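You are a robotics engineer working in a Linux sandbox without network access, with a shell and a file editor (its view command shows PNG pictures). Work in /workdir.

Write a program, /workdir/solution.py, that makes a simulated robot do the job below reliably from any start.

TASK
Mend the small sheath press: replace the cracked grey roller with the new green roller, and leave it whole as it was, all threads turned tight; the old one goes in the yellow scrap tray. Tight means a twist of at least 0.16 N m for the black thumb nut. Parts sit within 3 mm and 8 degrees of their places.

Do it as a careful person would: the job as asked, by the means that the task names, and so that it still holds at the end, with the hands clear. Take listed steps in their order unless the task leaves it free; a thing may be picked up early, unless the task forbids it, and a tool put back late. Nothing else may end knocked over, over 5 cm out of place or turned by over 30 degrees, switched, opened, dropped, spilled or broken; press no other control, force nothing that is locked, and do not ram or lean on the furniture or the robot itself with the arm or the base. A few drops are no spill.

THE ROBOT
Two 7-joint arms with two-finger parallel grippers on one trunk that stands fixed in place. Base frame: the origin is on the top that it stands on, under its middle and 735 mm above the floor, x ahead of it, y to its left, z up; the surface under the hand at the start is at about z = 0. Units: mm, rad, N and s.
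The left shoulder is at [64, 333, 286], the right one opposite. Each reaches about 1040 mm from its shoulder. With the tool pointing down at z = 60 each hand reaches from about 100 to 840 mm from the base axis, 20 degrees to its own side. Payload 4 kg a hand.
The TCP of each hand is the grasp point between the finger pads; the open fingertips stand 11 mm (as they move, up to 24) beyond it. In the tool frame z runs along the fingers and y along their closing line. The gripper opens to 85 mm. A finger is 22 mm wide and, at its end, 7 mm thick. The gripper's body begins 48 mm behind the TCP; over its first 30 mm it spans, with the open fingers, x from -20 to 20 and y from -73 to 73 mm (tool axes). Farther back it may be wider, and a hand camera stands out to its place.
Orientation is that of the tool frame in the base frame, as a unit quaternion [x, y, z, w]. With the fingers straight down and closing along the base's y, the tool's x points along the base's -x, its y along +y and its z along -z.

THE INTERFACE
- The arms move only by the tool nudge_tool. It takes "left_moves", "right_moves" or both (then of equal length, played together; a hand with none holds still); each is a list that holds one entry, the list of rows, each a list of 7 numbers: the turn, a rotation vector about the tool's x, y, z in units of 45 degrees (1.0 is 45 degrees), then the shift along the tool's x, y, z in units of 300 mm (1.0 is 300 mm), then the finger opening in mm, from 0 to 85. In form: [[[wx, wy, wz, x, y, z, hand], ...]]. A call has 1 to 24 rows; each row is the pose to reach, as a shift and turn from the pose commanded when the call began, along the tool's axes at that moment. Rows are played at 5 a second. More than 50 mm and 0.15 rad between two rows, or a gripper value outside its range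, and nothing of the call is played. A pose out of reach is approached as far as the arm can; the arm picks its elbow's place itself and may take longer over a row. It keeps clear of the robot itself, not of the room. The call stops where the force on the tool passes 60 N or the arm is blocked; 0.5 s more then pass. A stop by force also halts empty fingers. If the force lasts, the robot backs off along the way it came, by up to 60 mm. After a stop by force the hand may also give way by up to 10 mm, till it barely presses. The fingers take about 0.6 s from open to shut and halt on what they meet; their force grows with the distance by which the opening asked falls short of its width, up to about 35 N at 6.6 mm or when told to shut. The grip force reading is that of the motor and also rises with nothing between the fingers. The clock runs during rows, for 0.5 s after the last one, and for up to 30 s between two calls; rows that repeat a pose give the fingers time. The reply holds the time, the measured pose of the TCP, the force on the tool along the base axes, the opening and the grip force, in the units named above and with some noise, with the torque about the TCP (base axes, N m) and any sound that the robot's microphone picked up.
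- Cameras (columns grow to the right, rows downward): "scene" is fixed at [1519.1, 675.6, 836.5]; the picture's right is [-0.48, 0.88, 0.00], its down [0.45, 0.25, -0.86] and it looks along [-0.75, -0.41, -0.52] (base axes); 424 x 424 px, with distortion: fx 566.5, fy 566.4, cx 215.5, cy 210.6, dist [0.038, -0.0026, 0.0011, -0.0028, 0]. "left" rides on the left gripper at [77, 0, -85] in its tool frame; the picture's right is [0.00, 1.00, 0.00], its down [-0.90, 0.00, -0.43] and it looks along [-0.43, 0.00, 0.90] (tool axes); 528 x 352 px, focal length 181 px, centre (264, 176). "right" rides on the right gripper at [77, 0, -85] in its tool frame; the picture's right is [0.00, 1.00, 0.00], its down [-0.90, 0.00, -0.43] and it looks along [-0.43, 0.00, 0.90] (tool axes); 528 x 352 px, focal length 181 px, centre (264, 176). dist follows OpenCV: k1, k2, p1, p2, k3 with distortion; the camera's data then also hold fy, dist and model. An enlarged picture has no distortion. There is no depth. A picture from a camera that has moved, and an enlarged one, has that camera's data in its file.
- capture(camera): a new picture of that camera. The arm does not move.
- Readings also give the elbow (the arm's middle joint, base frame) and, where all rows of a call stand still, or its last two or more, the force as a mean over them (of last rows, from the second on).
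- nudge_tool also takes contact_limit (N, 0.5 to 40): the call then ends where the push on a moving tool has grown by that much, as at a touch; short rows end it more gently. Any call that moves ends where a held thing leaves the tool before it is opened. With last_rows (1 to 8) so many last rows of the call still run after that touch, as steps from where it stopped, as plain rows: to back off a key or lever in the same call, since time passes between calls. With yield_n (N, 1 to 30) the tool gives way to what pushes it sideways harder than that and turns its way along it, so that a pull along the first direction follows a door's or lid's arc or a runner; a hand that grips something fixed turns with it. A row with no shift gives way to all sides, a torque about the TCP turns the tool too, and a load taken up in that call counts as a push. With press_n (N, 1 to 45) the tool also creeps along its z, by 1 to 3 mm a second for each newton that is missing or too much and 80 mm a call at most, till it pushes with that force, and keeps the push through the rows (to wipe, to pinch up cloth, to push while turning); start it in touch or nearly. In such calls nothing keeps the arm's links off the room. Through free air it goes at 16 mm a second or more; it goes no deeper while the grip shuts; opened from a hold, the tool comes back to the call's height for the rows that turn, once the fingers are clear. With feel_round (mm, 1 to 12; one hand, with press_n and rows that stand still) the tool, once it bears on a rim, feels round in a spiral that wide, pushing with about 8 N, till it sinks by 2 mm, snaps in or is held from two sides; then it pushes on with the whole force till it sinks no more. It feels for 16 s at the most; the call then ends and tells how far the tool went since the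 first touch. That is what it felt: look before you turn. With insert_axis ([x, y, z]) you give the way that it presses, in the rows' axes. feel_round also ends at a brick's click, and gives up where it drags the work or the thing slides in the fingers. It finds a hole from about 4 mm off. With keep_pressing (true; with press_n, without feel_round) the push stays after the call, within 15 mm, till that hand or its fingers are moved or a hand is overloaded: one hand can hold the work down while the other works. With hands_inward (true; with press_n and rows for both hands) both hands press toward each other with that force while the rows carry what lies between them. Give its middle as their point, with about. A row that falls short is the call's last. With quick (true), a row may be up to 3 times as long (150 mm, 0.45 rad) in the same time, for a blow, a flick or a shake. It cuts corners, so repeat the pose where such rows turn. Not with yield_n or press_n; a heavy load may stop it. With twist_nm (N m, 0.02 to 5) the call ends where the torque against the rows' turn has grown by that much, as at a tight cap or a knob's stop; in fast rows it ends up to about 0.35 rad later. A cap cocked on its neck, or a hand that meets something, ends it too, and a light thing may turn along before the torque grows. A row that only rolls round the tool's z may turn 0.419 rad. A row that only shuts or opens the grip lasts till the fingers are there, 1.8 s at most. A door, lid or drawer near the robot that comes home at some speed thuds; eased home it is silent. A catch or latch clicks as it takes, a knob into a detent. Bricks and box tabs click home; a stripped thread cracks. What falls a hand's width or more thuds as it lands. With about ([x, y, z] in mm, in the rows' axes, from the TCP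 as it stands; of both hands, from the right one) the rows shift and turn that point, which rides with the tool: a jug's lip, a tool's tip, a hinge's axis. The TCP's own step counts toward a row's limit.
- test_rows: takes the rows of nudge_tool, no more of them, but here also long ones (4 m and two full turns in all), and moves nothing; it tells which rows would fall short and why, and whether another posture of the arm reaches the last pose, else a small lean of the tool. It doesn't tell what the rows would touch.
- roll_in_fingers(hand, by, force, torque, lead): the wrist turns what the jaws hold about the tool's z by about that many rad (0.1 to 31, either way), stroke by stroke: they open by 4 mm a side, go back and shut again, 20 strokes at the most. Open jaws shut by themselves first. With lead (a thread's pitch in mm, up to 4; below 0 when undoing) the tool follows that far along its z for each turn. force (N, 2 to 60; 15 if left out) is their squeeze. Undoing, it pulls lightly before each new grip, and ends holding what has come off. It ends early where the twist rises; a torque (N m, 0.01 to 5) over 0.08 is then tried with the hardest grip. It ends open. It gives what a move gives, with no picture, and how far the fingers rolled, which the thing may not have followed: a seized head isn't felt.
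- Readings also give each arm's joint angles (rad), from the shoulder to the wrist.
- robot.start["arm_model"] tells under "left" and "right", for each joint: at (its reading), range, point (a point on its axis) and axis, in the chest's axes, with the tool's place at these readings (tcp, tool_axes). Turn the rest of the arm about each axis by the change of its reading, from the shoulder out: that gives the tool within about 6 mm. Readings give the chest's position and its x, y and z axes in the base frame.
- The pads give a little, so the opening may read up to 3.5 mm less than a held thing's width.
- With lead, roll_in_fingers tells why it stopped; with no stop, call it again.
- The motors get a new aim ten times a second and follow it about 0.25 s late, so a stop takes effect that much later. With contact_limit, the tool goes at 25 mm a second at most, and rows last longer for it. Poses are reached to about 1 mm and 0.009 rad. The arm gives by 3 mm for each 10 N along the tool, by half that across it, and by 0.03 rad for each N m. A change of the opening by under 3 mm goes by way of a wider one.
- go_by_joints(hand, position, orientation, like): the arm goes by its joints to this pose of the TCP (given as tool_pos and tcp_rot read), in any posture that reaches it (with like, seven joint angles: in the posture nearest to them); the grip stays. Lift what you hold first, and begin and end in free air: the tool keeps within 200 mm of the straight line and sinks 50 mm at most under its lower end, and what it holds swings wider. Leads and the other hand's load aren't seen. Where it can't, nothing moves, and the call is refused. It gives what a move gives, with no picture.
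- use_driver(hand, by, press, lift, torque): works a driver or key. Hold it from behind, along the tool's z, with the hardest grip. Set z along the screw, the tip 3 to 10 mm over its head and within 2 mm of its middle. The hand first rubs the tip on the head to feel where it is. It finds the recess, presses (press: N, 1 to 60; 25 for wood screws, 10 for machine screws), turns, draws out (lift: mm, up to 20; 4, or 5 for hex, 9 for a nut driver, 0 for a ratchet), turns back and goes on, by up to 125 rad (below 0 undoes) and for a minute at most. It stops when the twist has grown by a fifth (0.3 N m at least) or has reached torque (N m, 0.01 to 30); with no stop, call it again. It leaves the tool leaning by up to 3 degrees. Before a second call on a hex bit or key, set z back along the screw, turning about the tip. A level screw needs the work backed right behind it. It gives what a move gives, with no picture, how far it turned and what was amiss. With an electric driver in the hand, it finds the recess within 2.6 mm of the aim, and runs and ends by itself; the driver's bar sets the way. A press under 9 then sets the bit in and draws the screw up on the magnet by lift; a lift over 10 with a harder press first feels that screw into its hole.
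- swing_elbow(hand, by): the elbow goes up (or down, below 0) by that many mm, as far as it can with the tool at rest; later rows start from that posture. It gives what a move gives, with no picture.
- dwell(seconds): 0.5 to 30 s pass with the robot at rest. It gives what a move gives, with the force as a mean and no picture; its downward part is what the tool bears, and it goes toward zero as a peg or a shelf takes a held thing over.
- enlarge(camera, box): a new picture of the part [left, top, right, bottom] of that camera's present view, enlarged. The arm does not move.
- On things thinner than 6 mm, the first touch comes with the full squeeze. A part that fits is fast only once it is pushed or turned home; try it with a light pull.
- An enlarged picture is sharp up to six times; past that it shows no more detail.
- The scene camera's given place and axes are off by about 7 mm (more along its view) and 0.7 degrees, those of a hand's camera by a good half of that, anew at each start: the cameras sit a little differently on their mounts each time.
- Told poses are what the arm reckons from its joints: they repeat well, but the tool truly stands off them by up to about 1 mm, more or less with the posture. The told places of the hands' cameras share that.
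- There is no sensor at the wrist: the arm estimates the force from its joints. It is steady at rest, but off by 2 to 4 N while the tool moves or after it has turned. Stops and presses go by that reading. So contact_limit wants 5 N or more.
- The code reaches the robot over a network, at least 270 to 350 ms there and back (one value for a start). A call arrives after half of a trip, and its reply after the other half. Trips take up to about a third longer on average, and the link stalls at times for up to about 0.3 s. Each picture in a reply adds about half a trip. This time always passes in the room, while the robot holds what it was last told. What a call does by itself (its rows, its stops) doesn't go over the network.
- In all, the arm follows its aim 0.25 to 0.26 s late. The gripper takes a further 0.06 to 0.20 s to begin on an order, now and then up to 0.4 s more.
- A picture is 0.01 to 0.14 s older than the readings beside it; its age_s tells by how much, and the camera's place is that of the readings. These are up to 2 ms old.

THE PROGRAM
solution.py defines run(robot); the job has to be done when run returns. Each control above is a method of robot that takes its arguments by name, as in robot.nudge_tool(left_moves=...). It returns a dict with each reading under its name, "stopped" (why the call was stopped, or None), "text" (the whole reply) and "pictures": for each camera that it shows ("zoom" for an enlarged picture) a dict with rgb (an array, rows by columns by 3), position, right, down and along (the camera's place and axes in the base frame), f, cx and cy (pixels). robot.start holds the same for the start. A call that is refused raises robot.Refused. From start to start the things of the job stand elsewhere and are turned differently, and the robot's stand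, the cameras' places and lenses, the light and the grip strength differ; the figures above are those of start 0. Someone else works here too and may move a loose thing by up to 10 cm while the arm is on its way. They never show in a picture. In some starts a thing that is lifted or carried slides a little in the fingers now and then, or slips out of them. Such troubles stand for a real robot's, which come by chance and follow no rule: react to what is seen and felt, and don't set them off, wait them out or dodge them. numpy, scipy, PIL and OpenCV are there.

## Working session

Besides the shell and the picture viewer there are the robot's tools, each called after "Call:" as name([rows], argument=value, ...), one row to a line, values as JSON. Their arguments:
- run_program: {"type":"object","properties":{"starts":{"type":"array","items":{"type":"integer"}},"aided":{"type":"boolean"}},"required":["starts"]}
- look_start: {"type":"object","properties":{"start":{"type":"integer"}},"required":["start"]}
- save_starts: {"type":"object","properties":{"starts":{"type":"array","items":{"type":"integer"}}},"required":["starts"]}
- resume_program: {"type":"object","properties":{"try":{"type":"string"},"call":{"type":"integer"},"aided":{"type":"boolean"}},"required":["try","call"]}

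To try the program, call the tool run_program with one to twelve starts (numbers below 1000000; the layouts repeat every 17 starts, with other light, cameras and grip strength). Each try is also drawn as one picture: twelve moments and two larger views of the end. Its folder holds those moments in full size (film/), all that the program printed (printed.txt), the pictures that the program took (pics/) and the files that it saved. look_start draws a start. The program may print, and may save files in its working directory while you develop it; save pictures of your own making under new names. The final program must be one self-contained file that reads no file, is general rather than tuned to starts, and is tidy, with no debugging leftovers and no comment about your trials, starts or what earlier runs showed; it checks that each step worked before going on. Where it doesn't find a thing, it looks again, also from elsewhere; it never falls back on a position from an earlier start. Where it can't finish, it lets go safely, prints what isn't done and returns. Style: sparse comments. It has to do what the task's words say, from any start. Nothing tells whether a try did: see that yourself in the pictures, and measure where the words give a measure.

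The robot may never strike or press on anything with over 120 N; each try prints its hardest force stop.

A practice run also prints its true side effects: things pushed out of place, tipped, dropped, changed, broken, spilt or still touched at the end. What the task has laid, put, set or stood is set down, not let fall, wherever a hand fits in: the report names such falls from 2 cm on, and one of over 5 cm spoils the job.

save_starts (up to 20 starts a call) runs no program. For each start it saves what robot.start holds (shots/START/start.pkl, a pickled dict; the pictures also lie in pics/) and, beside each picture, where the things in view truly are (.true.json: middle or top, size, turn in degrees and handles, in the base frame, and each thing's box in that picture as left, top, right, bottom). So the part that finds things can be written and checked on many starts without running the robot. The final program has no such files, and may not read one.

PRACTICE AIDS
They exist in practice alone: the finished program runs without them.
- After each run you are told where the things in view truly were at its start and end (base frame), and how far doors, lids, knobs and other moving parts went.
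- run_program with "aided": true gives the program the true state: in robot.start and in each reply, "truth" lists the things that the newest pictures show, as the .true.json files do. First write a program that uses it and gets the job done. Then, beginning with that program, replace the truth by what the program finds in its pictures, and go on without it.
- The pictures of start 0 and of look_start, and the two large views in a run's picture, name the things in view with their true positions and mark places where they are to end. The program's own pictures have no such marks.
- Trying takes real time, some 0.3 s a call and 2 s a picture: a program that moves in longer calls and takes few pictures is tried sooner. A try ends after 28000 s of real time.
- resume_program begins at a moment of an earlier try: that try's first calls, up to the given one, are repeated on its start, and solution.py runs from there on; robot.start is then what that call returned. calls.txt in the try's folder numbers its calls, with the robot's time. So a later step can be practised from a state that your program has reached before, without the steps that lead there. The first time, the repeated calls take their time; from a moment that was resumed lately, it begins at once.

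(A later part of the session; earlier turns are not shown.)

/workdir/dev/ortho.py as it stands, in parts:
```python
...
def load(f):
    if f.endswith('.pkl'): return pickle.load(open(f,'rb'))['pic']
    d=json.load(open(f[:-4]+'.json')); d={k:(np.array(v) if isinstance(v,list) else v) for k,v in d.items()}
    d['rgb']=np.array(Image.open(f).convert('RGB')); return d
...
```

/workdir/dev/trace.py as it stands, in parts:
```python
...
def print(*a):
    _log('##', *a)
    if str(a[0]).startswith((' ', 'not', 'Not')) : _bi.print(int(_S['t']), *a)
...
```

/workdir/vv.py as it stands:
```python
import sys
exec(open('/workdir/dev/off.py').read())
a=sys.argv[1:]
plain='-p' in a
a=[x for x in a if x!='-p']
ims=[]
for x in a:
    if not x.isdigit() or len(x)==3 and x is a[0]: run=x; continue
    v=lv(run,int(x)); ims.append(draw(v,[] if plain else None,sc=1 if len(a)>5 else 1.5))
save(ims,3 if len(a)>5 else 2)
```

```bash
cd /workdir && W=420 ./lg 016_start7 820 1115;  grep roll_ runs/016_start7/log.txt | cut -c100-700
```

```text
 823.1 1 nudge 10 [303.4 331.8 98.2 -0. 0.3 -0.2] F [0.2, 0.2, 0.0] w 46.3 
 823.1 track 2 near nut 0.88 [303.8 332.9 20.7 -0. -0.1 0.3] true [304.0, 333.0, 20.0] 42.0 tilt 0 err [-0.2 -0.1 0.7]
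 824.9 3 nudge 1 [303.8 332.9 73.4 -0.1 -0.3 -0.3] F [0.2, 0.3, -1.4] w 46.3 
 827.5 4 nudge 9 {'cl': 10} [304. 332.9 39.4 -0.1 -0. -0.1] F [-2.0, 0.6, 1.5] w 46.3 
 829.3 5 nudge 1 [303.9 332.9 39.2 -0.1 -0. -0.1] F [-2.1, -0.1, -0.1] w 29.6 
 831.8 6 nudge 8 {'cl': 12} [304.3 332.7 74.2 -0.1 -0.1 0.] F [0.9, 1.3, 0.1] w 29.6 
 831.8 hold 7 near nut 0.87 [-0.3 0.1 -18.5 0. 0. -0.5] true [304.0, 333.0, 55.0] 42.0 tilt 2 err [-0.1 -0.4 0.7]
 835.9 8 nudge 12 [464.6 177.9 226.2 -0.1 0. 0.1] F [2.5, 0.9, 1.1] w 29.6 
 835.9 hold 9 near nut 0.86 [-0.1 0. -18.2 0. -0.2 -0.8] true [464.0, 178.0, 207.0] 42.0 tilt 2 err [0.2 0.3 1.]
 835.9 seat 10 [0.1 -0. -0.1] tool [464.4 178.2 200.3 -0.1 0.2 0.8]
 838.7 11 nudge 3 [465.1 178.5 215.4 0. 0. 0.8] F [1.2, -0.3, 0.1] w 29.6 
 840.3 12 nudge 4 {'cl': 8} [464.8 178.4 208.6 0. 0. 0.9] F [-1.1, 1.2, 6.1] w 29.1 
 844.4 13 nudge 16 [464.2 178.2 208.3 -112.2 0.2 1.] F [-1.5, -2.6, 4.5] w 29.1 
 845.9 14 nudge 3 [464.2 178.2 208.3 -112.3 0.2 0.8] F [1.8, -3.8, -8.7] w 29.1 
 846.9 15 nudge 1 [464.2 178.2 208.3 -112.3 0.2 0.8] F [0.1, -2.3, -1.1] w 29.1 
 848.2 16 nudge 1 [464.2 178.2 208.3 -112.3 0.2 0.8] F [0.6, -2.4, -0.6] w 42.1 
 850.3 17 nudge 6 {'cl': 15} [463.8 178.9 233.1 -112.3 0.2 0.8] F [-0.7, 2.0, 0.0] w 42.1 
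 851.3 18 nudge 1 [463.4 178.4 268.5 -112.3 0.2 1.] F [-0.4, -0.5, 1.0] w 42.1 
 851.3 track 19 near nut 0.89 [464.3 178.2 190.2 -112.3 -0.1 0.] true [465.0, 179.0, 189.0] -69.0 tilt 0 err [-0.7 -0.8 1.2]
 851.3 ## fitting the far nut
 851.3 plan [0. 0. 0.] [0. 0. 18.5 0. 0. -0.] 46 0.0
 856.2 20 nudge 16 [348.8 334.2 99.4 0.1 0. -0.2] F [-0.4, 3.4, 2.8] w 46.0 
 856.2 track 21 far nut 0.89 [349.3 333.7 20.7 -0.1 0. -0.3] true [350.0, 334.0, 20.0] 141.0 tilt 0 err [-0.7 -0.3 0.7]
 857.9 22 nudge 1 [348.7 333.8 73.7 -0. 0.1 -0.2] F [-1.7, 2.9, 1.9] w 46.0 
 860.5 23 nudge 9 {'cl': 10} [349.2 333.7 39.1 -0. 0.1 -0.2] F [1.6, -2.0, -1.4] w 46.0 
 862.3 24 nudge 1 [349.5 334. 39.6 0. 0.2 0.1] F [1.3, -2.0, -2.0] w 29.6 
 864.6 25 nudge 7 {'cl': 12} [349.5 334.1 74.5 0.1 0.2 0.1] F [-0.8, 1.0, -0.2] w 29.6 
 864.6 hold 26 far nut 0.87 [0. -0.1 -19. -0. -0.2 0.] true [350.0, 334.0, 55.0] 141.0 tilt 0 err [-0.5 -0.2 0.4]
 869.7 27 nudge 16 [694.7 177.7 227.2 0. 0.2 0.1] F [-2.0, 0.3, 1.5] w 29.6 
 869.7 hold 28 far nut 0.89 [0. -0.1 -19. -0. -0.1 -0.] true [695.0, 178.0, 207.0] 141.0 tilt 0 err [-0.5 -0.4 0.2]
 869.7 seat 29 [0.3 0.2 -0.1] tool [694.4 178.5 201. -0.1 0.1 0.]
 872.5 30 nudge 3 [694.2 178.4 216.4 0. 0.2 0.1] F [-1.0, 1.9, 1.1] w 29.6 
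 874.3 31 nudge 4 {'cl': 8} [695.1 178.5 209.4 0. 0.2 0.1] F [1.0, 0.2, 0.1] w 29.6 CONTACT
 875.5 32 nudge 2 {'cl': 8} [695. 178.5 209.4 0.1 0.1 0.1] F [1.8, 0.9, 4.4] w 29.6 
 879.6 33 nudge 16 [694.6 178.1 209. -112.4 0.3 0.1] F [0.0, -1.2, 3.1] w 29.6 
 881.1 34 nudge 3 [694.6 178.1 209. -112.4 0.4 0.] F [0.7, -1.8, -7.5] w 29.6 
 882.1 35 nudge 1 [694.6 178.1 209. -112.8 0.4 -0.] F [-2.1, -1.7, -3.8] w 29.6 
 883.4 36 nudge 1 [694.7 178.1 209.3 -112.8 0.4 -0.] F [0.0, -3.0, -0.5] w 41.6 
 885.4 37 nudge 6 {'cl': 15} [694.4 177.4 234.2 -112.8 0.4 -0.] F [0.6, -0.7, -2.0] w 41.6 
 886.6 38 nudge 1 [693.9 177.4 268.6 -112.8 0.3 0.] F [1.2, -1.4, 0.8] w 41.6 
 886.6 track 39 far nut 0.87 [694.5 178.2 189.9 -112.8 0.1 -0.2] true [695.0, 178.0, 189.0] 27.0 tilt 0 err [-0.5 0.2 0.9]
 886.6 ## tightening the near nut
 886.6 plan [105. 0. 0.] [0. 0. 18.5 0. 0. -0.] 46 0.0
 891.0 40 nudge 14 [464.4 177.8 268.8 -7.1 0.1 0.2] F [-2.0, 2.4, 1.6] w 46.3 
 891.0 track 41 near nut 0.9 [464.8 178.5 190.1 -112.3 0. -0.2] true [465.0, 178.0, 189.0] -69.0 tilt 0 err [-0.2 0.5 1.1]
 892.7 42 nudge 1 [464.3 177.9 242.9 -7.2 0.2 0.1] F [0.7, 1.9, -1.1] w 46.3 
 895.4 43 nudge 9 {'cl': 10} [464.7 178.7 208.8 -7.2 0.1 -0.] F [-0.1, 1.0, -0.1] w 46.3 
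 959.7 44 roll_ 0 {'by': 25, 'lead': 1.25, 'torque': 0.3} [464.8 178.4 206.3 122.7 0.2 -0.1] F [3.3, -6.4, -1.9] w 44.7 fingers rolled: 16.581 strokes: 6
 965.0 45 nudge 22 [465.5 178.4 206.6 -68.8 0.1 -0.2] F [1.8, -1.8, -0.4] w 44.7 
 967.6 46 nudge 9 [464.9 178.1 205.9 -0.1 0.2 0.2] F [-1.6, 0.4, -0.8] w 44.7 
 1033.7 47 roll_ 0 {'by': 25, 'lead': 1.25, 'torque': 0.3} [464.8 178.7 203.5 119.6 0.5 0.4] F [3.1, -7.9, -0.4] w 44.7 fingers rolled: 16.755 strokes: 6
 1039.0 48 nudge 22 [464.9 178.2 203.5 -75. -0.1 -0.2] F [-0.3, 0.2, -0.9] w 44.7 
 1041.8 49 nudge 10 [464.9 177.9 204. 0.2 -0.2 0.1] F [-0.5, -2.6, -0.3] w 44.7 
 1059.2 50 roll_ 0 {'by': 25, 'lead': 1.25, 'torque': 0.3} [464.5 178.8 203.3 -82. 0.1 -0.1] F [-1.1, -1.7, -0.2] w 44.7 the twist at the wrist rose to the torque asked for fingers rolled: 2.164 strokes: 3
 1062.2 51 nudge 11 [465. 178.8 203.1 -0.2 0.2 -0.] F [-2.2, -1.1, -0.7] w 44.7 
 1064.3 52 nudge 6 {'cl': 15} [464.6 178.7 228.5 -0.3 0.2 -0.] F [1.1, -0.2, -2.3] w 44.7 
 1065.4 53 nudge 1 [464.9 178.5 263.3 -0.3 0.1 -0.] F [1.5, 2.4, 1.0] w 44.7 
 1065.4 track 54 near nut 0.72 [467.3 178.7 189.7 -7.3 0.7 0.1] true [465.0, 179.0, 182.0] 44.0 tilt 0 err [2.3 -0.3 7.7]
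 1065.4 ## the near nut has not run down
 1065.4 plan [0. 0. 0.] [0. 0. 18.5 0. 0. -0.] 46 0.0
 1067.7 55 nudge 1 [467.2 178.6 268.6 -7. 0.1 -0.] F [1.6, -0.5, 0.0] w 45.5 
 1067.7 track 56 near nut 0.72 [467. 178.4 189.1 -7.3 1.1 0.1] true [465.0, 179.0, 182.0] 44.0 tilt 0 err [2. -0.6 7.1]
 1069.5 57 nudge 1 [466.9 178.6 241.5 -7.5 -0.1 0.1] F [2.9, 3.7, 0.6] w 45.5 
 1072.2 58 nudge 9 {'cl': 10} [467.4 178.4 207.6 -7.3 0. 0.1] F [1.4, -0.6, -1.2] w 45.5 
 1084.1 59 roll_ 0 {'by': 25, 'lead': 1.25, 'torque': 0.3} [467. 178. 207.7 -12.3 -0.1 0.] F [-2.1, -1.4, -1.0] w 43.9 the twist at the wrist rose to the torque asked for fingers rolled: 0.017 strokes: 2
 1085.4 60 nudge 2 [466.9 177.9 207.3 0.3 -0.1 -0.] F [-0.5, -0.9, -0.7] w 43.9 
 1087.2 61 nudge 5 {'cl': 15} [466.9 179. 232.8 0.2 -0.1 -0.] F [0.3, 0.1, 0.3] w 43.9 
 1088.3 62 nudge 1 [466.7 178.7 267.9 0.2 -0.2 -0.1] F [2.8, -1.2, -0.6] w 43.9 
 1088.3 track 63 near nut 0.74 [466.9 178.5 188.7 -7.3 1.2 0.3] true [465.0, 179.0, 182.0] 44.0 tilt 0 err [1.9 -0.5 6.7]
 1088.3 ## the near nut has not run down
 1088.3 plan [0. 0. 0.] [0. 0. 18.5 0. 0. -0.] 46 0.0
 1090.6 64 nudge 1 [466.7 178.7 267.4 -7.5 -0.1 0.] F [1.9, -1.0, 0.0] w 46.0 
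 1090.6 track 65 near nut 0.74 [466.8 178.3 188.2 -7.3 1.5 0.2] true [465.0, 179.0, 182.0] 44.0 tilt 0 err [1.8 -0.7 6.2]
 1092.4 66 nudge 1 [466.7 178.5 242.3 -7.5 0.1 -0.] F [-0.3, 0.9, -0.7] w 46.0 
 1095.0 67 nudge 9 {'cl': 10} [467. 178.6 206.2 -7.5 0.2 -0.] F [0.5, -2.0, 0.3] w 46.0 
 1107.1 68 roll_ 0 {'by': 25, 'lead': 1.25, 'torque': 0.3} [467.1 177.9 206.7 -16.1 0.1 -0.] F [-0.4, -0.8, -1.2] w 44.7 the twist at the wrist rose to the torque asked for fingers rolled: 0.017 strokes: 2
 1108.5 69 nudge 3 [467.1 178.4 206.2 -0.2 0.2 -0.1] F [-0.8, -0.7, 0.4] w 44.7 
 1110.4 70 nudge 5 {'cl': 15} [466.7 178.4 231.9 -0.2 0.2 -0.1] F [1.0, -0.1, 1.4] w 44.7 
 1111.5 71 nudge 1 [466.1 178.4 266.9 -0.3 0.1 -0.1] F [1.0, -1.4, 1.7] w 44.7 
 1111.5 track 72 near nut 0.76 [466.5 178.5 187.9 -7.3 1.3 0.4] true [465.0, 179.0, 182.0] 43.0 tilt 0 err [1.5 -0.5 5.9]
 1111.5 ## the near nut has not run down
 1111.5 plan [0. 0. 0.] [0. 0. 18.5 0. 0. -0.] 46 0.0
 1113.7 73 nudge 1 [466.6 178.4 266.5 -6.9 0. 0.2] F [1.2, 1.7, 2.9] w 46.0 
 1113.7 track 74 near nut 0.78 [466.3 178.5 187.3 -7.3 1.3 0.2] true [465.0, 179.0, 182.0] 43.0 tilt 0 err [1.3 -0.5 5.3]
F [3.3, -6.4, -1.9] w 44.7 q [-0.4 -1.3  1.3  3.1]  fingers rolled: 16.581 strokes: 6
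F [3.1, -7.9, -0.4] w 44.7 q [-0.4 -1.4  1.4  3.1]  fingers rolled: 16.755 strokes: 6
F [-1.1, -1.7, -0.2] w 44.7 q [-0.1 -0.7  1.1  0.8] the twist at the wrist rose to the torque asked for fingers rolled: 2.164 strokes: 3 stopped: the twist at the wrist rose to the torque asked for
F [-2.1, -1.4, -1.0] w 43.9 q [ 0.1 -0.3  1.1 -0.3] the twist at the wrist rose to the torque asked for fingers rolled: 0.017 strokes: 2 stopped: the twist at the wrist rose to the torque asked for
F [-0.4, -0.8, -1.2] w 44.7 q [ 0.1 -0.3  1.1 -0.2] the twist at the wrist rose to the torque asked for fingers rolled: 0.017 strokes: 2 stopped: the twist at the wrist rose to the torque asked for
F [-1.3, 0.8, 0.8] w 44.7 q [ 0.2 -0.3  1.1 -0.3] the twist at the wrist rose to the torque asked for fingers rolled: 0.035 strokes: 2 stopped: the twist at the wrist rose to the torque asked for
F [-1.1, 1.4, -0.5] w 44.7 q [ 0.1 -0.3  1.  -0.2] the twist at the wrist rose to the torque asked for fingers rolled: 0.017 strokes: 2 stopped: the twist at the wrist rose to the torque asked for
```

View /workdir/runs/016_start7/film.png

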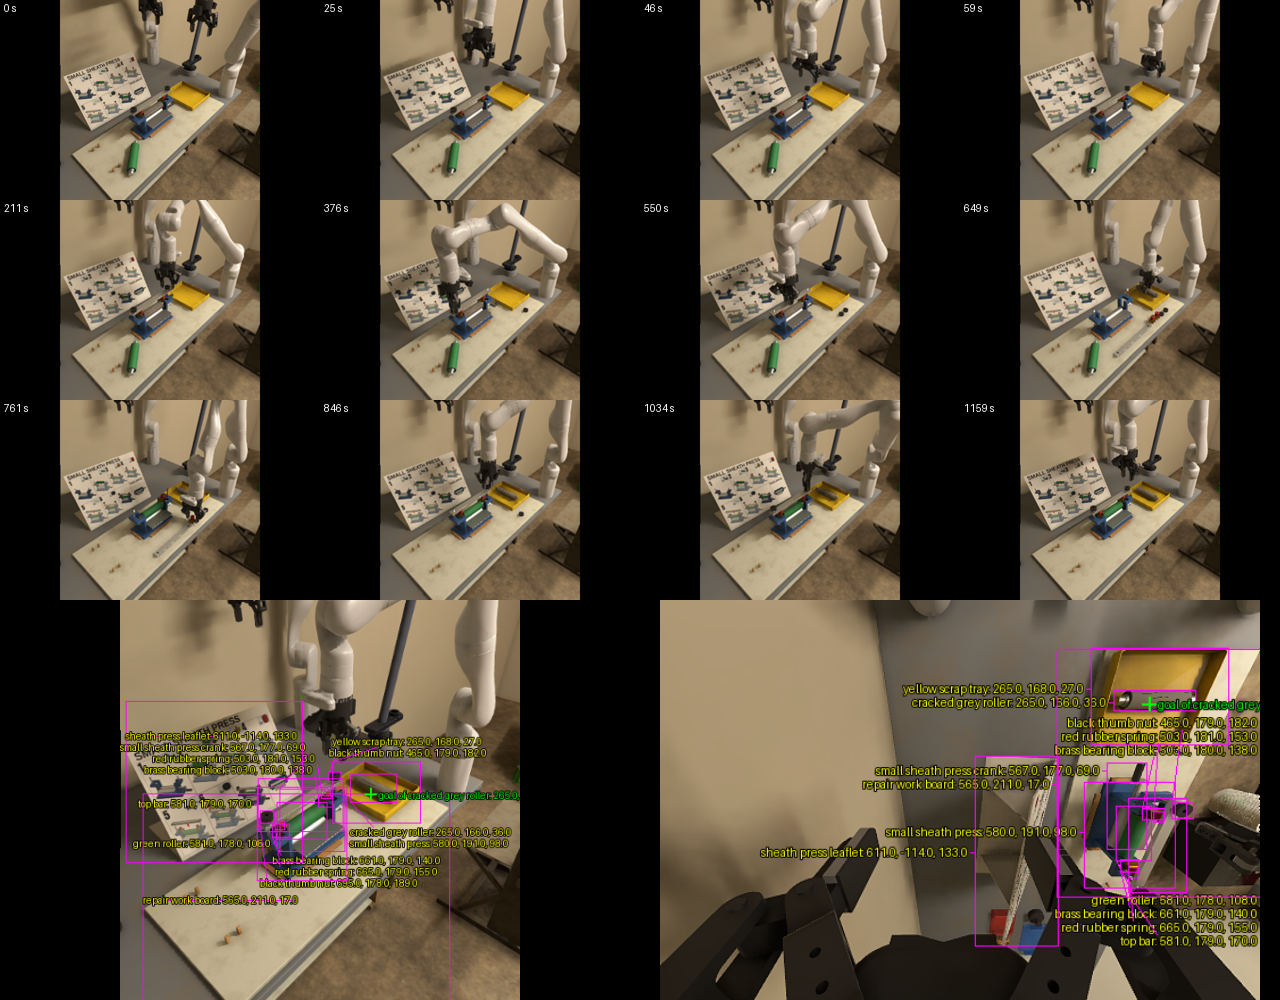

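```bash
cd /workdir && python3 - <<'E'
import pickle,glob
for run,lo in (('015_start7',160),('016_start7',0)):
  for f in sorted(glob.glob(f'/workdir/runs/{run}/v*.pkl')):
    if int(f[-8:-4])<lo: continue
    if run.startswith('015') and int(f[-8:-4])>250: continue
    d=pickle.load(open(f,'rb'))
    print(f[-8:-4],' | '.join(f"{t['name'].split()[-1][:3]} {[int(c) for c in t['centre']]} {t['yaw']:.0f} {t['tilt']}" for t in sorted(d['truth'],key=lambda t:(t['name'],t.get('centre',[0])[0])) if 'centre' in t and t['centre'][2]>100 and t['name'].split()[-1] in('block','spring','bar','roller')))
E
```

```text
0160 
0162 rol [580, 178, 155] 0 6
0163 rol [580, 178, 155] 0 6
0164 rol [580, 178, 155] 0 6
0171 rol [580, 179, 108] 0 5
0173 rol [580, 179, 108] 0 5
0178 rol [580, 179, 108] 0 5
0180 blo [502, 178, 167] 180 0 | rol [580, 179, 108] 0 5 | spr [502, 179, 182] -162 0
0181 blo [502, 178, 167] 180 0 | rol [580, 179, 108] 0 5 | spr [502, 179, 182] -162 0
0200 blo [503, 179, 139] -180 1 | rol [581, 178, 108] 1 8 | spr [503, 180, 154] -162 1
0202 blo [503, 179, 139] -180 1 | rol [581, 178, 108] 1 8 | spr [503, 180, 154] -162 1
0207 blo [503, 179, 139] -180 1 | rol [581, 178, 108] 1 8 | spr [503, 180, 154] -162 1
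0209 blo [503, 179, 139] -180 1 | blo [658, 178, 167] 180 1 | rol [581, 178, 108] 1 8 | spr [503, 180, 154] -162 1 | spr [658, 179, 182] 167 1
0210 blo [503, 179, 139] -180 1 | blo [658, 178, 167] 180 1 | rol [581, 178, 108] 1 8 | spr [503, 180, 154] -162 1 | spr [657, 179, 182] 167 1
0222 blo [503, 179, 139] -180 1 | blo [659, 179, 139] -180 1 | rol [581, 178, 108] 0 8 | spr [503, 180, 154] -162 1 | spr [658, 180, 154] 167 1
0224 blo [503, 179, 139] -180 1 | blo [659, 179, 139] -180 1 | rol [581, 178, 108] 0 8 | spr [503, 180, 154] -162 1 | spr [658, 180, 154] 167 1
0229 blo [503, 179, 139] 180 1 | blo [658, 179, 139] -180 1 | rol [581, 178, 108] 0 8 | spr [503, 180, 154] -162 1 | spr [658, 180, 154] 167 1
0230 blo [503, 179, 139] 180 1 | blo [658, 179, 139] -180 1 | rol [581, 178, 108] 0 8 | spr [503, 180, 154] -162 1 | spr [658, 180, 154] 167 1
0232 blo [503, 179, 139] 180 1 | blo [658, 179, 139] -180 1 | rol [581, 178, 108] 0 8 | spr [503, 180, 154] -162 1 | spr [658, 180, 154] 167 1 | bar [580, 178, 205] -180 0
0233 blo [503, 179, 139] 180 1 | blo [658, 179, 139] -180 1 | rol [581, 178, 108] 0 8 | spr [503, 180, 154] -162 1 | spr [658, 180, 154] 167 1 | bar [580, 178, 206] -180 0
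0234 blo [503, 179, 139] 180 1 | blo [658, 179, 139] -180 1 | rol [581, 178, 108] 0 8 | spr [503, 180, 154] -162 1 | spr [658, 180, 154] 167 1 | bar [580, 178, 206] -180 0
0240 blo [503, 179, 139] -180 1 | blo [658, 179, 139] -180 1 | rol [581, 178, 108] 0 8 | spr [503, 180, 154] -162 1 | spr [658, 180, 154] 167 1 | bar [580, 178, 169] 180 1
0242 blo [503, 179, 139] -180 1 | blo [658, 179, 139] -180 1 | rol [581, 178, 108] 0 8 | spr [503, 180, 154] -162 1 | spr [658, 180, 154] 167 1 | bar [580, 178, 169] 180 1
0247 blo [503, 179, 139] -180 1 | blo [658, 179, 139] -180 1 | rol [581, 178, 108] 0 8 | spr [503, 180, 154] -162 1 | spr [658, 180, 154] 167 1 | bar [580, 178, 169] 180 1
0249 blo [503, 179, 139] -180 1 | blo [658, 179, 139] -180 1 | rol [581, 178, 108] 0 8 | spr [503, 180, 154] -162 1 | spr [658, 180, 154] 167 1 | bar [580, 178, 169] 180 1
0250 blo [503, 179, 139] -180 1 | blo [658, 179, 139] -180 1 | rol [581, 178, 108] 0 8 | spr [503, 180, 154] -162 1 | spr [658, 180, 154] 167 1 | bar [580, 178, 169] 180 1
0002 blo [503, 179, 139] -180 1 | blo [658, 179, 139] -180 1 | rol [581, 178, 108] 0 8 | spr [503, 180, 154] -162 1 | spr [658, 180, 154] 167 1 | bar [580, 178, 169] 180 1
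0007 blo [503, 179, 139] -180 1 | blo [658, 179, 139] -180 1 | rol [581, 178, 108] 0 8 | spr [503, 180, 154] -162 1 | spr [658, 180, 154] 167 1 | bar [580, 178, 169] 180 1
0009 blo [503, 179, 139] -180 1 | blo [658, 179, 139] -180 1 | rol [581, 178, 108] 0 8 | spr [503, 180, 154] -162 1 | spr [658, 180, 154] 167 1 | bar [580, 178, 169] 180 1
0010 blo [503, 179, 139] -180 1 | blo [658, 179, 139] -180 1 | rol [581, 178, 108] 0 8 | spr [503, 180, 154] -162 1 | spr [658, 180, 154] 167 1 | bar [580, 178, 169] 180 1
0019 blo [503, 179, 139] -180 1 | blo [658, 179, 139] -180 1 | rol [581, 178, 108] 0 8 | spr [503, 180, 154] -162 1 | spr [658, 180, 154] 167 1 | bar [580, 178, 169] 180 1
0021 blo [503, 179, 139] -180 1 | blo [658, 179, 139] -180 1 | rol [581, 178, 108] 0 8 | spr [503, 180, 154] -162 1 | spr [658, 180, 154] 167 1 | bar [580, 178, 169] 180 1
0026 blo [503, 179, 139] -180 1 | blo [658, 179, 139] -180 1 | rol [581, 178, 108] 0 8 | spr [503, 180, 154] -162 1 | spr [658, 180, 154] 167 1 | bar [580, 178, 169] 180 1
0028 blo [503, 179, 139] -180 1 | blo [658, 179, 139] -180 1 | rol [581, 178, 108] 0 8 | spr [503, 180, 154] -162 1 | spr [658, 180, 154] 167 1 | bar [580, 178, 169] 180 1
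0029 blo [503, 179, 139] -180 1 | blo [658, 179, 139] -180 1 | rol [581, 178, 108] 0 8 | spr [503, 180, 154] -162 1 | spr [658, 180, 154] 167 1 | bar [580, 178, 169] 180 1
0039 blo [503, 179, 139] 180 1 | blo [658, 179, 139] -180 1 | rol [581, 178, 108] 0 8 | spr [503, 180, 154] -162 1 | spr [658, 180, 154] 167 1 | bar [580, 178, 169] 180 1
0041 blo [503, 179, 139] 180 1 | blo [658, 179, 139] -180 1 | rol [581, 178, 108] 0 8 | spr [503, 180, 154] -162 1 | spr [658, 180, 154] 167 1 | bar [580, 178, 169] 180 1
0054 blo [503, 180, 138] 180 4 | blo [658, 180, 138] -180 4 | rol [581, 178, 108] 0 5 | spr [503, 181, 153] -163 4 | spr [659, 181, 153] 164 4 | bar [581, 179, 168] 180 4
0056 blo [503, 180, 138] 180 4 | blo [658, 180, 138] -180 4 | rol [581, 178, 108] 0 5 | spr [503, 181, 153] -163 4 | spr [659, 181, 153] 164 4 | bar [581, 179, 168] 180 4
0063 blo [503, 180, 138] 180 4 | blo [658, 180, 138] 180 4 | rol [580, 178, 108] 0 5 | spr [503, 181, 153] -162 4 | spr [658, 181, 153] 163 4 | bar [580, 179, 168] 180 4
0065 blo [503, 180, 138] 180 4 | blo [658, 180, 138] 180 4 | rol [580, 178, 108] 0 5 | spr [503, 181, 153] -162 4 | spr [658, 181, 153] 163 4 | bar [580, 179, 168] 180 4
0072 blo [503, 180, 138] 180 2 | blo [661, 179, 140] 180 12 | rol [581, 178, 108] 0 8 | spr [503, 181, 153] -162 2 | spr [665, 179, 155] 151 11 | bar [581, 179, 170] 180 3
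0074 blo [503, 180, 138] 180 2 | blo [661, 179, 140] 180 12 | rol [581, 178, 108] 0 8 | spr [503, 181, 153] -162 2 | spr [665, 179, 155] 151 11 | bar [581, 179, 170] 180 3
0081 blo [503, 180, 139] 180 2 | blo [661, 179, 140] 180 12 | rol [581, 178, 108] 0 9 | spr [503, 181, 153] -162 2 | spr [665, 179, 155] 150 12 | bar [581, 179, 170] -180 3
0083 blo [503, 180, 139] 180 2 | blo [661, 179, 140] 180 12 | rol [581, 178, 108] 0 9 | spr [503, 181, 153] -162 2 | spr [665, 179, 155] 150 12 | bar [581, 179, 170] -180 3
0090 blo [503, 180, 138] 180 2 | blo [661, 179, 140] 180 12 | rol [581, 178, 108] 0 9 | spr [503, 181, 153] -162 2 | spr [665, 179, 155] 152 12 | bar [581, 179, 170] 180 2
```

```bash
cd /workdir && python3 vv.py 016_start7 28 29 39 54 && ls runs/016_start7/pics | tail -5
```

```text
350_zoom.png
352_zoom.json
352_zoom.png
360_zoom.json
360_zoom.png
```

View /workdir/pics/m.png

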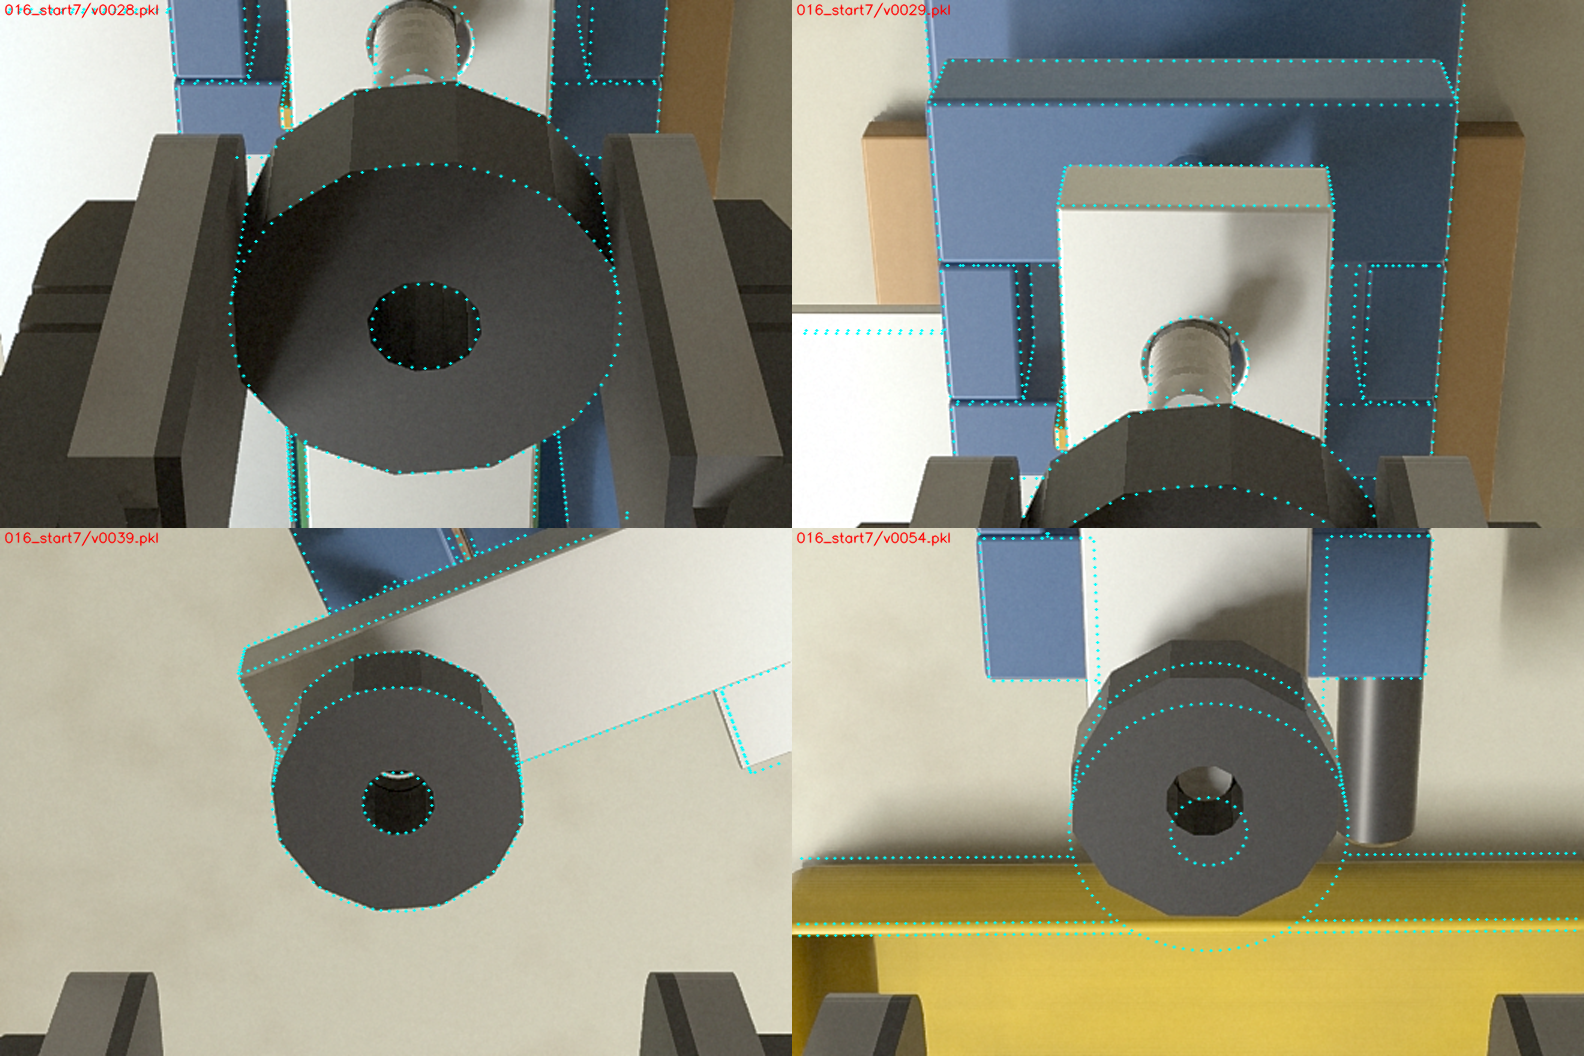

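```bash
cd /workdir && W=200 ./lg 015_start2 268 298; echo; W=200 ./lg 015_start2 625 665; echo;  W=200 ./lg 015_start9 650 730
```

```text
 276.3 40 roll_ 0 {'by': -31, 'lead': -1.25, 'force': 30} [465.3 179.1 215.9 -160.3 -0.2 0.3] F [0.8, 5.8, -3.4] w 29.2 it has come off its thread and is still held fingers rolled: -12.915 strokes: 5
 277.6 41 nudge 2 {'cl': 12} [465.1 179.4 225.3 -160.4 -0.1 0.3] F [1.3, 1.0, -1.7] w 29.2 
 277.6 hold 42 near nut 0.88 [0.2 0. -20.4 0. -0. -0.1] true [465.0, 179.0, 204.0] -118.0 tilt 0 err [-0. 0.2 0.8]
 277.6 spot [-275. 155. 8.] 0.0
 282.2 43 nudge 22 [384.4 257.2 252.1 99.5 0.5 -0.1] F [-0.4, -3.8, 1.4] w 0.0 stopped in row 16 (left hand): the held thing left the tool; the commanded pose is now the measured one heard: thud
 282.2 ## a move was stopped (stopped in row 16 (left hand): the held thing left the tool; the commanded pose is now the measured one)
 282.2 spot [-275. 155. 8.] 0.0
 286.4 44 nudge 14 [305.3 334.8 100.6 0.1 0.1 0.3] F [0.2, -5.0, 2.8] w 0.0 
 286.4 ## the near nut has slipped out
 287.8 45 nudge 1 [305.3 334.7 100.7 0.1 0.1 0.3] F [-0.1, -5.1, 2.7] w 6.0 
 289.9 46 nudge 6 {'cl': 15} [305.3 334.6 126.2 0.1 0.1 0.3] F [0.0, -0.5, -1.2] w 6.0 
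 291.0 47 nudge 1 [305.5 334.5 160.7 0.1 -0. 0.3] F [0.1, -0.9, -0.9] w 6.0 
 291.0 plan [0. 0. 0.] [0. 0. 18.5 0. 0. -0.] 46 0.0
 292.6 48 nudge 1 [304.8 335.4 159. 0.1 0.1 -0.2] F [-0.1, -1.1, 0.3] w 46.0 
 292.6 track 49 near nut 0.01 [305.5 335. 80.2 0.1 0.1 0.3] true [388.0, 270.0, 20.0] -122.0 tilt 180 err [-82.5 65. 60.2]
 294.4 50 nudge 1 [306.3 334.5 201.9 0. 0. -0.2] F [0.3, -0.3, 1.1] w 84.8 
 294.4 track 52 near nut 0.87 [387.9 271.9 19.4 -0.1 -0.1 -0.] true [388.0, 270.0, 20.0] -122.0 tilt 180 err [-0.1 1.9 -0.6]
 294.4 scan near nut True 0.3
 294.4 plan [-15. 0. 0.] [0. 0. 18.5 0. 0. -0.] 46 0.0
 297.5 53 nudge 4 [386.9 271.4 97.6 -15.1 0.5 0.1] F [0.0, 0.4, 0.2] w 46.0 
 297.5 track 54 near nut 0.82 [389.5 270.5 18.2 -0.1 -0.5 0.] true [388.0, 270.0, 20.0] -122.0 tilt 180 err [1.5 0.5 -1.8]
 297.5 ## the near nut cannot be gripped where it lies
 297.5 ## undoing the far nut
 297.5 plan [0. 0. 0.] [0. 0. 18.5 0. 0. -0.] 46 0.0

 628.9 133 nudge 8 [581.8 179.2 181.6 -0.1 0.2 -0.] F [0.4, -1.0, -1.8] w 56.0 
 628.9 track 134 grey roller 0.79 [579.8 180.6 107.2 0.4 1. 0.] true [579.0, 178.0, 108.0] 180.0 tilt 8 err [0.8 2.6 -0.8]
 631.0 135 nudge 1 [580.3 180.8 156.5 0.5 0.1 0.] F [-0.1, -1.3, -1.6] w 56.0 
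 633.6 136 nudge 9 {'cl': 10} [579.5 180.9 119.8 0.5 0.2 0.] F [0.6, 0.7, 0.5] w 56.0 
 635.6 137 nudge 1 [580. 179.6 121.1 0.5 0.1 -0.5] F [0.5, -1.6, 1.0] w 40.0 
 639.0 138 nudge 10 {'cl': 12} [580.1 180.7 167.6 0.3 0. -0.] F [-0.3, 0.6, -0.8] w 0.0 stopped in row 10 (left hand): the held thing left the tool; the commanded pose is now the measured one
 639.0 ## the grey roller has slipped out
 640.5 139 nudge 1 [580.1 180.7 167.6 0.3 0. -0.] F [-0.1, 0.4, -0.9] w 6.0 
 642.7 140 nudge 6 {'cl': 15} [579.9 180.5 192.9 0.3 0. -0.] F [0.5, 0.4, -0.6] w 6.0 
 643.8 141 nudge 1 [579.8 180.7 228.2 0.3 0. -0.1] F [0.5, -0.7, 0.3] w 6.0 
 646.6 142 nudge 8 [265.1 169.3 201.8 -0.2 -0.1 0.] F [0.9, -0.5, 0.1] w 85.2 
 646.6 track 144 scrap tray 0.81 [265.9 169.1 13.1 -0.2 -0.3 0.] true [265.0, 168.0, 27.0] -180.0 tilt 0 err [0.9 1.1 1.1]
 646.6 scan scrap tray True 3.3
 646.6 plan [0. 0. 0.] [0. 0. 14. 0. 0. -0.] 56 0.0
 653.3 145 nudge 8 [580.3 181. 226.8 0.3 0.3 0.] F [-1.4, -1.0, 0.4] w 56.4 
 653.3 track 146 grey roller 0.53 [581.8 173.9 155.4 0.2 3.2 0.] true [581.0, 179.0, 108.0] -180.0 tilt 1 err [0.8 -5.1 47.4]
 653.3 plan [0. 0. 0.] [0. 0. 14. 0. 0. -0.] 56 0.0
 655.5 147 nudge 1 [581.9 174.1 229.1 0.3 0.2 0.] F [-0.6, -0.6, 0.6] w 56.4 
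 655.5 track 148 grey roller 0.55 [582. 171.6 157.8 -0.7 3.1 -0.] true [581.0, 179.0, 108.0] -180.0 tilt 1 err [1. -7.4 49.8]
 657.6 149 nudge 1 [581.8 171.5 205.8 -0.7 0.1 -0.1] F [-1.4, -0.2, 1.3] w 56.4 
 660.3 150 nudge 9 {'cl': 10} [581.9 171.8 171.6 -0.7 0.1 -0.1] F [0.3, -0.7, 0.0] w 56.4 
 662.0 151 nudge 1 [582. 171.7 172. -0.7 0.1 -0.1] F [0.4, -0.5, -0.3] w 0.0 
 662.0 ## the fingers missed the grey roller
 663.4 152 nudge 1 [582. 171.8 172. -0.7 0.1 -0.1] F [0.3, -0.4, -0.4] w 6.0 

 653.9 153 nudge 20 [947.8 200.3 97.7 -9.4 -36.6 -0.] F [-1.3, 0.4, 0.0] w 55.9 
 653.9 track 154 green roller 0.79 [974.1 195.9 29.3 170.5 -9.6 -0.] true [973.0, 195.0, 31.0] 170.0 tilt 10 err [1.1 0.9 -1.7]
 653.9 plan [180. 0. -3.] [-24.9 0. 9.9 -0. -45. -0.] 56 0.0
 656.1 155 nudge 1 [931.5 204.5 96.2 -6.9 -35.6 -3.6] F [-0.7, -1.3, 0.3] w 55.9 
 656.1 track 156 green roller 0.8 [973.5 195.9 29.6 170.4 -9.6 -0.] true [973.0, 195.0, 31.0] 170.0 tilt 10 err [0.5 0.9 -1.4]
 658.1 157 nudge 1 [932.8 204.6 75.2 -6.8 -35.4 -3.5] F [-1.6, -0.3, 2.7] w 55.9 
 660.8 158 nudge 9 {'cl': 10} [950.9 200.9 42.8 -7. -35.1 -3.5] F [0.3, 0.3, 0.9] w 55.9 
 662.7 159 nudge 1 [950.8 200.3 43.1 -7. -35.1 -3.5] F [0.5, 0.3, 1.1] w 40.0 
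 665.1 160 nudge 8 {'cl': 12} [945.2 200.8 56. -6.8 -33.6 -3.6] F [2.1, 0.3, -5.0] w 40.0 
 665.1 hold 162 green roller 0.83 [11.2 0.1 -24. -0.3 44.4 -0.2] true [969.0, 195.0, 47.0] 170.0 tilt 11 err [-0.3 1.7 -1.]
 665.1 spot [245. 145. 20.] 0.0
 668.8 163 nudge 11 [858. 269.5 119.8 -3.1 -40.7 -1.4] F [0.2, 1.0, -1.6] w 0.0 stopped in row 8 (left hand): the held thing left the tool; the commanded pose is now the measured one
 668.8 ## a move was stopped (stopped in row 8 (left hand): the held thing left the tool; the commanded pose is now the measured one)
 668.8 spot [245. 145. 20.] 0.0
 670.6 164 nudge 5 [775.5 321.1 90.3 0. -44. 0.2] F [0.8, 0.0, -1.8] w 0.0 
 670.6 ## the green roller has slipped out
 671.9 165 nudge 1 [775.2 321.2 89.7 0.4 -44.3 -0.3] F [-0.4, -0.3, -1.4] w 5.9 
 673.9 166 nudge 6 {'cl': 15} [758.3 320.6 108.1 0.2 -44.3 -0.2] F [2.5, 2.2, 0.4] w 5.9 
 675.0 167 nudge 1 [750.9 321. 140. 0.2 -44.3 -0.2] F [1.3, -0.1, 0.3] w 5.9 
 675.0 plan [0. 0. 0.] [-1.2 0. 13.9 0. -5. -0.] 56 0.0
 678.0 168 nudge 6 [796.6 320.8 154.3 0.2 -4.8 0.1] F [0.9, 0.2, 1.6] w 56.2 
 678.0 track 169 green roller 0.05 [800.2 321.3 80.8 0. 0.3 0.2] true [942.0, 205.0, 32.0] 170.0 tilt 17 err [-141.8 116.3 48.8]
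 680.4 170 nudge 2 [780.4 320.6 199.6 0.6 -5.8 -0.1] F [0.1, 0.3, 0.7] w 85.1 
 680.4 track 172 green roller 0.78 [942.7 206.3 31.3 169.9 0.3 -0.] true [942.0, 205.0, 32.0] 170.0 tilt 17 err [0.7 1.3 -0.7]
 680.4 scan green roller True 1.6
 680.4 plan [180. 0. -3.] [-7. 0. 12.1 0. -30. -0.] 56 0.0
 684.9 173 nudge 6 [919.7 211.9 98.3 -8.2 -29.7 -3.5] F [1.3, 0.9, 1.7] w 56.2 
 684.9 track 174 green roller 0.81 [942.6 206.4 30.8 169.8 -0.6 -0.] true [942.0, 205.0, 32.0] 170.0 tilt 17 err [0.6 1.4 -1.2]
 687.0 175 nudge 1 [920. 212.3 75.7 -8.1 -30. -3.5] F [1.1, 0.5, 3.7] w 56.2 
 689.6 176 nudge 9 {'cl': 10} [935.8 207.7 42.1 -8.7 -29.9 -3.5] F [-2.5, -1.6, -1.1] w 56.2 
 691.5 177 nudge 1 [935.7 208. 42.4 -8.7 -29.9 -3.6] F [-1.4, -1.2, 0.2] w 40.0 
 694.2 178 nudge 8 {'cl': 12} [936. 208. 77.8 -8.7 -29.9 -3.6] F [0.9, 2.2, -5.3] w 40.0 
 694.2 hold 180 green roller 0.8 [-0.5 0.1 -13.4 -0.1 29.3 -0.1] true [942.0, 205.0, 67.0] 169.0 tilt 17 err [0.1 1.3 -1.4]
 697.5 181 nudge 20 [886. 214. 77.8 -8.4 -20.6 -4.1] F [1.1, -0.6, -6.1] w 40.0 stopped in row 7 (left hand): the arm was blocked; the commanded pose is now the measured one stops so far: 1
 697.5 ## a move was stopped (stopped in row 7 (left hand): the arm was blocked; the commanded pose is now the measured one)
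 697.5 spot [245. 145. 20.] 0.0
 700.3 182 nudge 8 [806.5 324.2 120.5 0.3 -30.9 -0.1] F [1.2, 0.8, -3.4] w 40.0 stops so far: 1
 700.3 spot [225. 125. 20.] 0.2
 702.3 184 nudge 2 [801.7 305.3 73.9 0.1 -30. 0.2] F [2.1, 1.2, -4.4] w 40.0 stops so far: 1
 702.3 hold 186 green roller 0.88 [-1.9 0.1 -14.8 -0.1 16.4 -0.1] true [808.0, 304.0, 61.0] -180.0 tilt 24 err [-0.3 1.3 -0.6]
 704.6 187 nudge 2 [804.7 304.7 60.9 0.3 -16.9 -0.2] F [-0.7, 2.0, -5.2] w 40.0 stops so far: 1
 706.2 188 nudge 4 {'cl': 8} [804.9 304.7 49.9 0.2 -17. -0.] F [0.1, -0.1, -2.6] w 40.0 stops so far: 1
 706.2 ## the green roller met something on its way down
 708.7 189 nudge 8 {'cl': 12} [804.4 304.5 85.3 0.2 -17. -0.] F [1.4, -0.8, -3.7] w 40.0 stops so far: 1
 708.7 spot [245. 145. 20.] 0.0
 710.0 190 nudge 2 [814.3 325. 110. 0.2 -17. -0.] F [2.5, 0.2, -2.9] w 40.0 stops so far: 1
 710.0 spot [245. 155. 20.] 0.1
 711.7 192 nudge 2 [824.6 334.6 70.6 0.1 -16.9 -0.] F [0.6, 0.6, -2.7] w 40.0 stops so far: 1
 711.7 hold 194 green roller 0.9 [-1.9 0.1 -14.9 -0.1 16.2 -0.1] true [827.0, 333.0, 57.0] -180.0 tilt 21 err [-0.1 1.5 -1.1]
 713.9 195 nudge 1 [823.8 335.1 58.1 0.2 -16.6 -0.3] F [1.7, -0.3, -2.2] w 40.0 stops so far: 1
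 715.6 196 nudge 4 {'cl': 8} [823.9 334.9 48.3 0.2 -16.6 -0.3] F [-0.3, 0.1, -2.7] w 40.0 stops so far: 1
 716.8 197 nudge 1 [824.2 334.5 48.5 0.2 -16.3 -0.] F [0.0, -1.2, 0.2] w 52.2 stops so far: 1
 718.6 198 nudge 5 {'cl': 15} [816.6 334.2 71.5 0.1 -16.3 -0.] F [1.2, -1.4, -1.1] w 52.2 stops so far: 1
 720.4 199 nudge 1 [813. 334.7 105.2 0.2 -16.3 -0.] F [0.7, 0.1, 0.0] w 52.2 stops so far: 1
 720.4 track 200 green roller 0.85 [826.1 334.2 30.2 0.1 1. -0.3] true [826.0, 333.0, 32.0] -180.0 tilt 21 err [0.1 1.2 -1.8]
 720.4 plan [0. 0. 0.] [-16.2 0. 13.9 0. -5. -0.] 56 0.0
 723.0 201 nudge 2 [807.9 333.6 106.4 0.2 -5.2 -0.1] F [-1.0, -0.7, 0.5] w 55.9 stops so far: 1
 723.0 track 202 green roller 0.87 [826. 334. 30.4 0.1 0.4 -0.3] true [826.0, 333.0, 32.0] -180.0 tilt 21 err [0. 1. -1.6]
 725.1 203 nudge 1 [807.2 333.2 81.9 0.2 -5.2 -0.1] F [0.3, -0.7, 3.0] w 55.9 stops so far: 1
 728.5 204 nudge 9 {'cl': 10} [811. 333.3 47.2 0.2 -5.2 -0.1] F [1.5, -1.4, -2.4] w 55.9 stops so far: 1
 728.5 ## the fingers met something at the green roller
 728.5 ## not done: fitting the green roller
```

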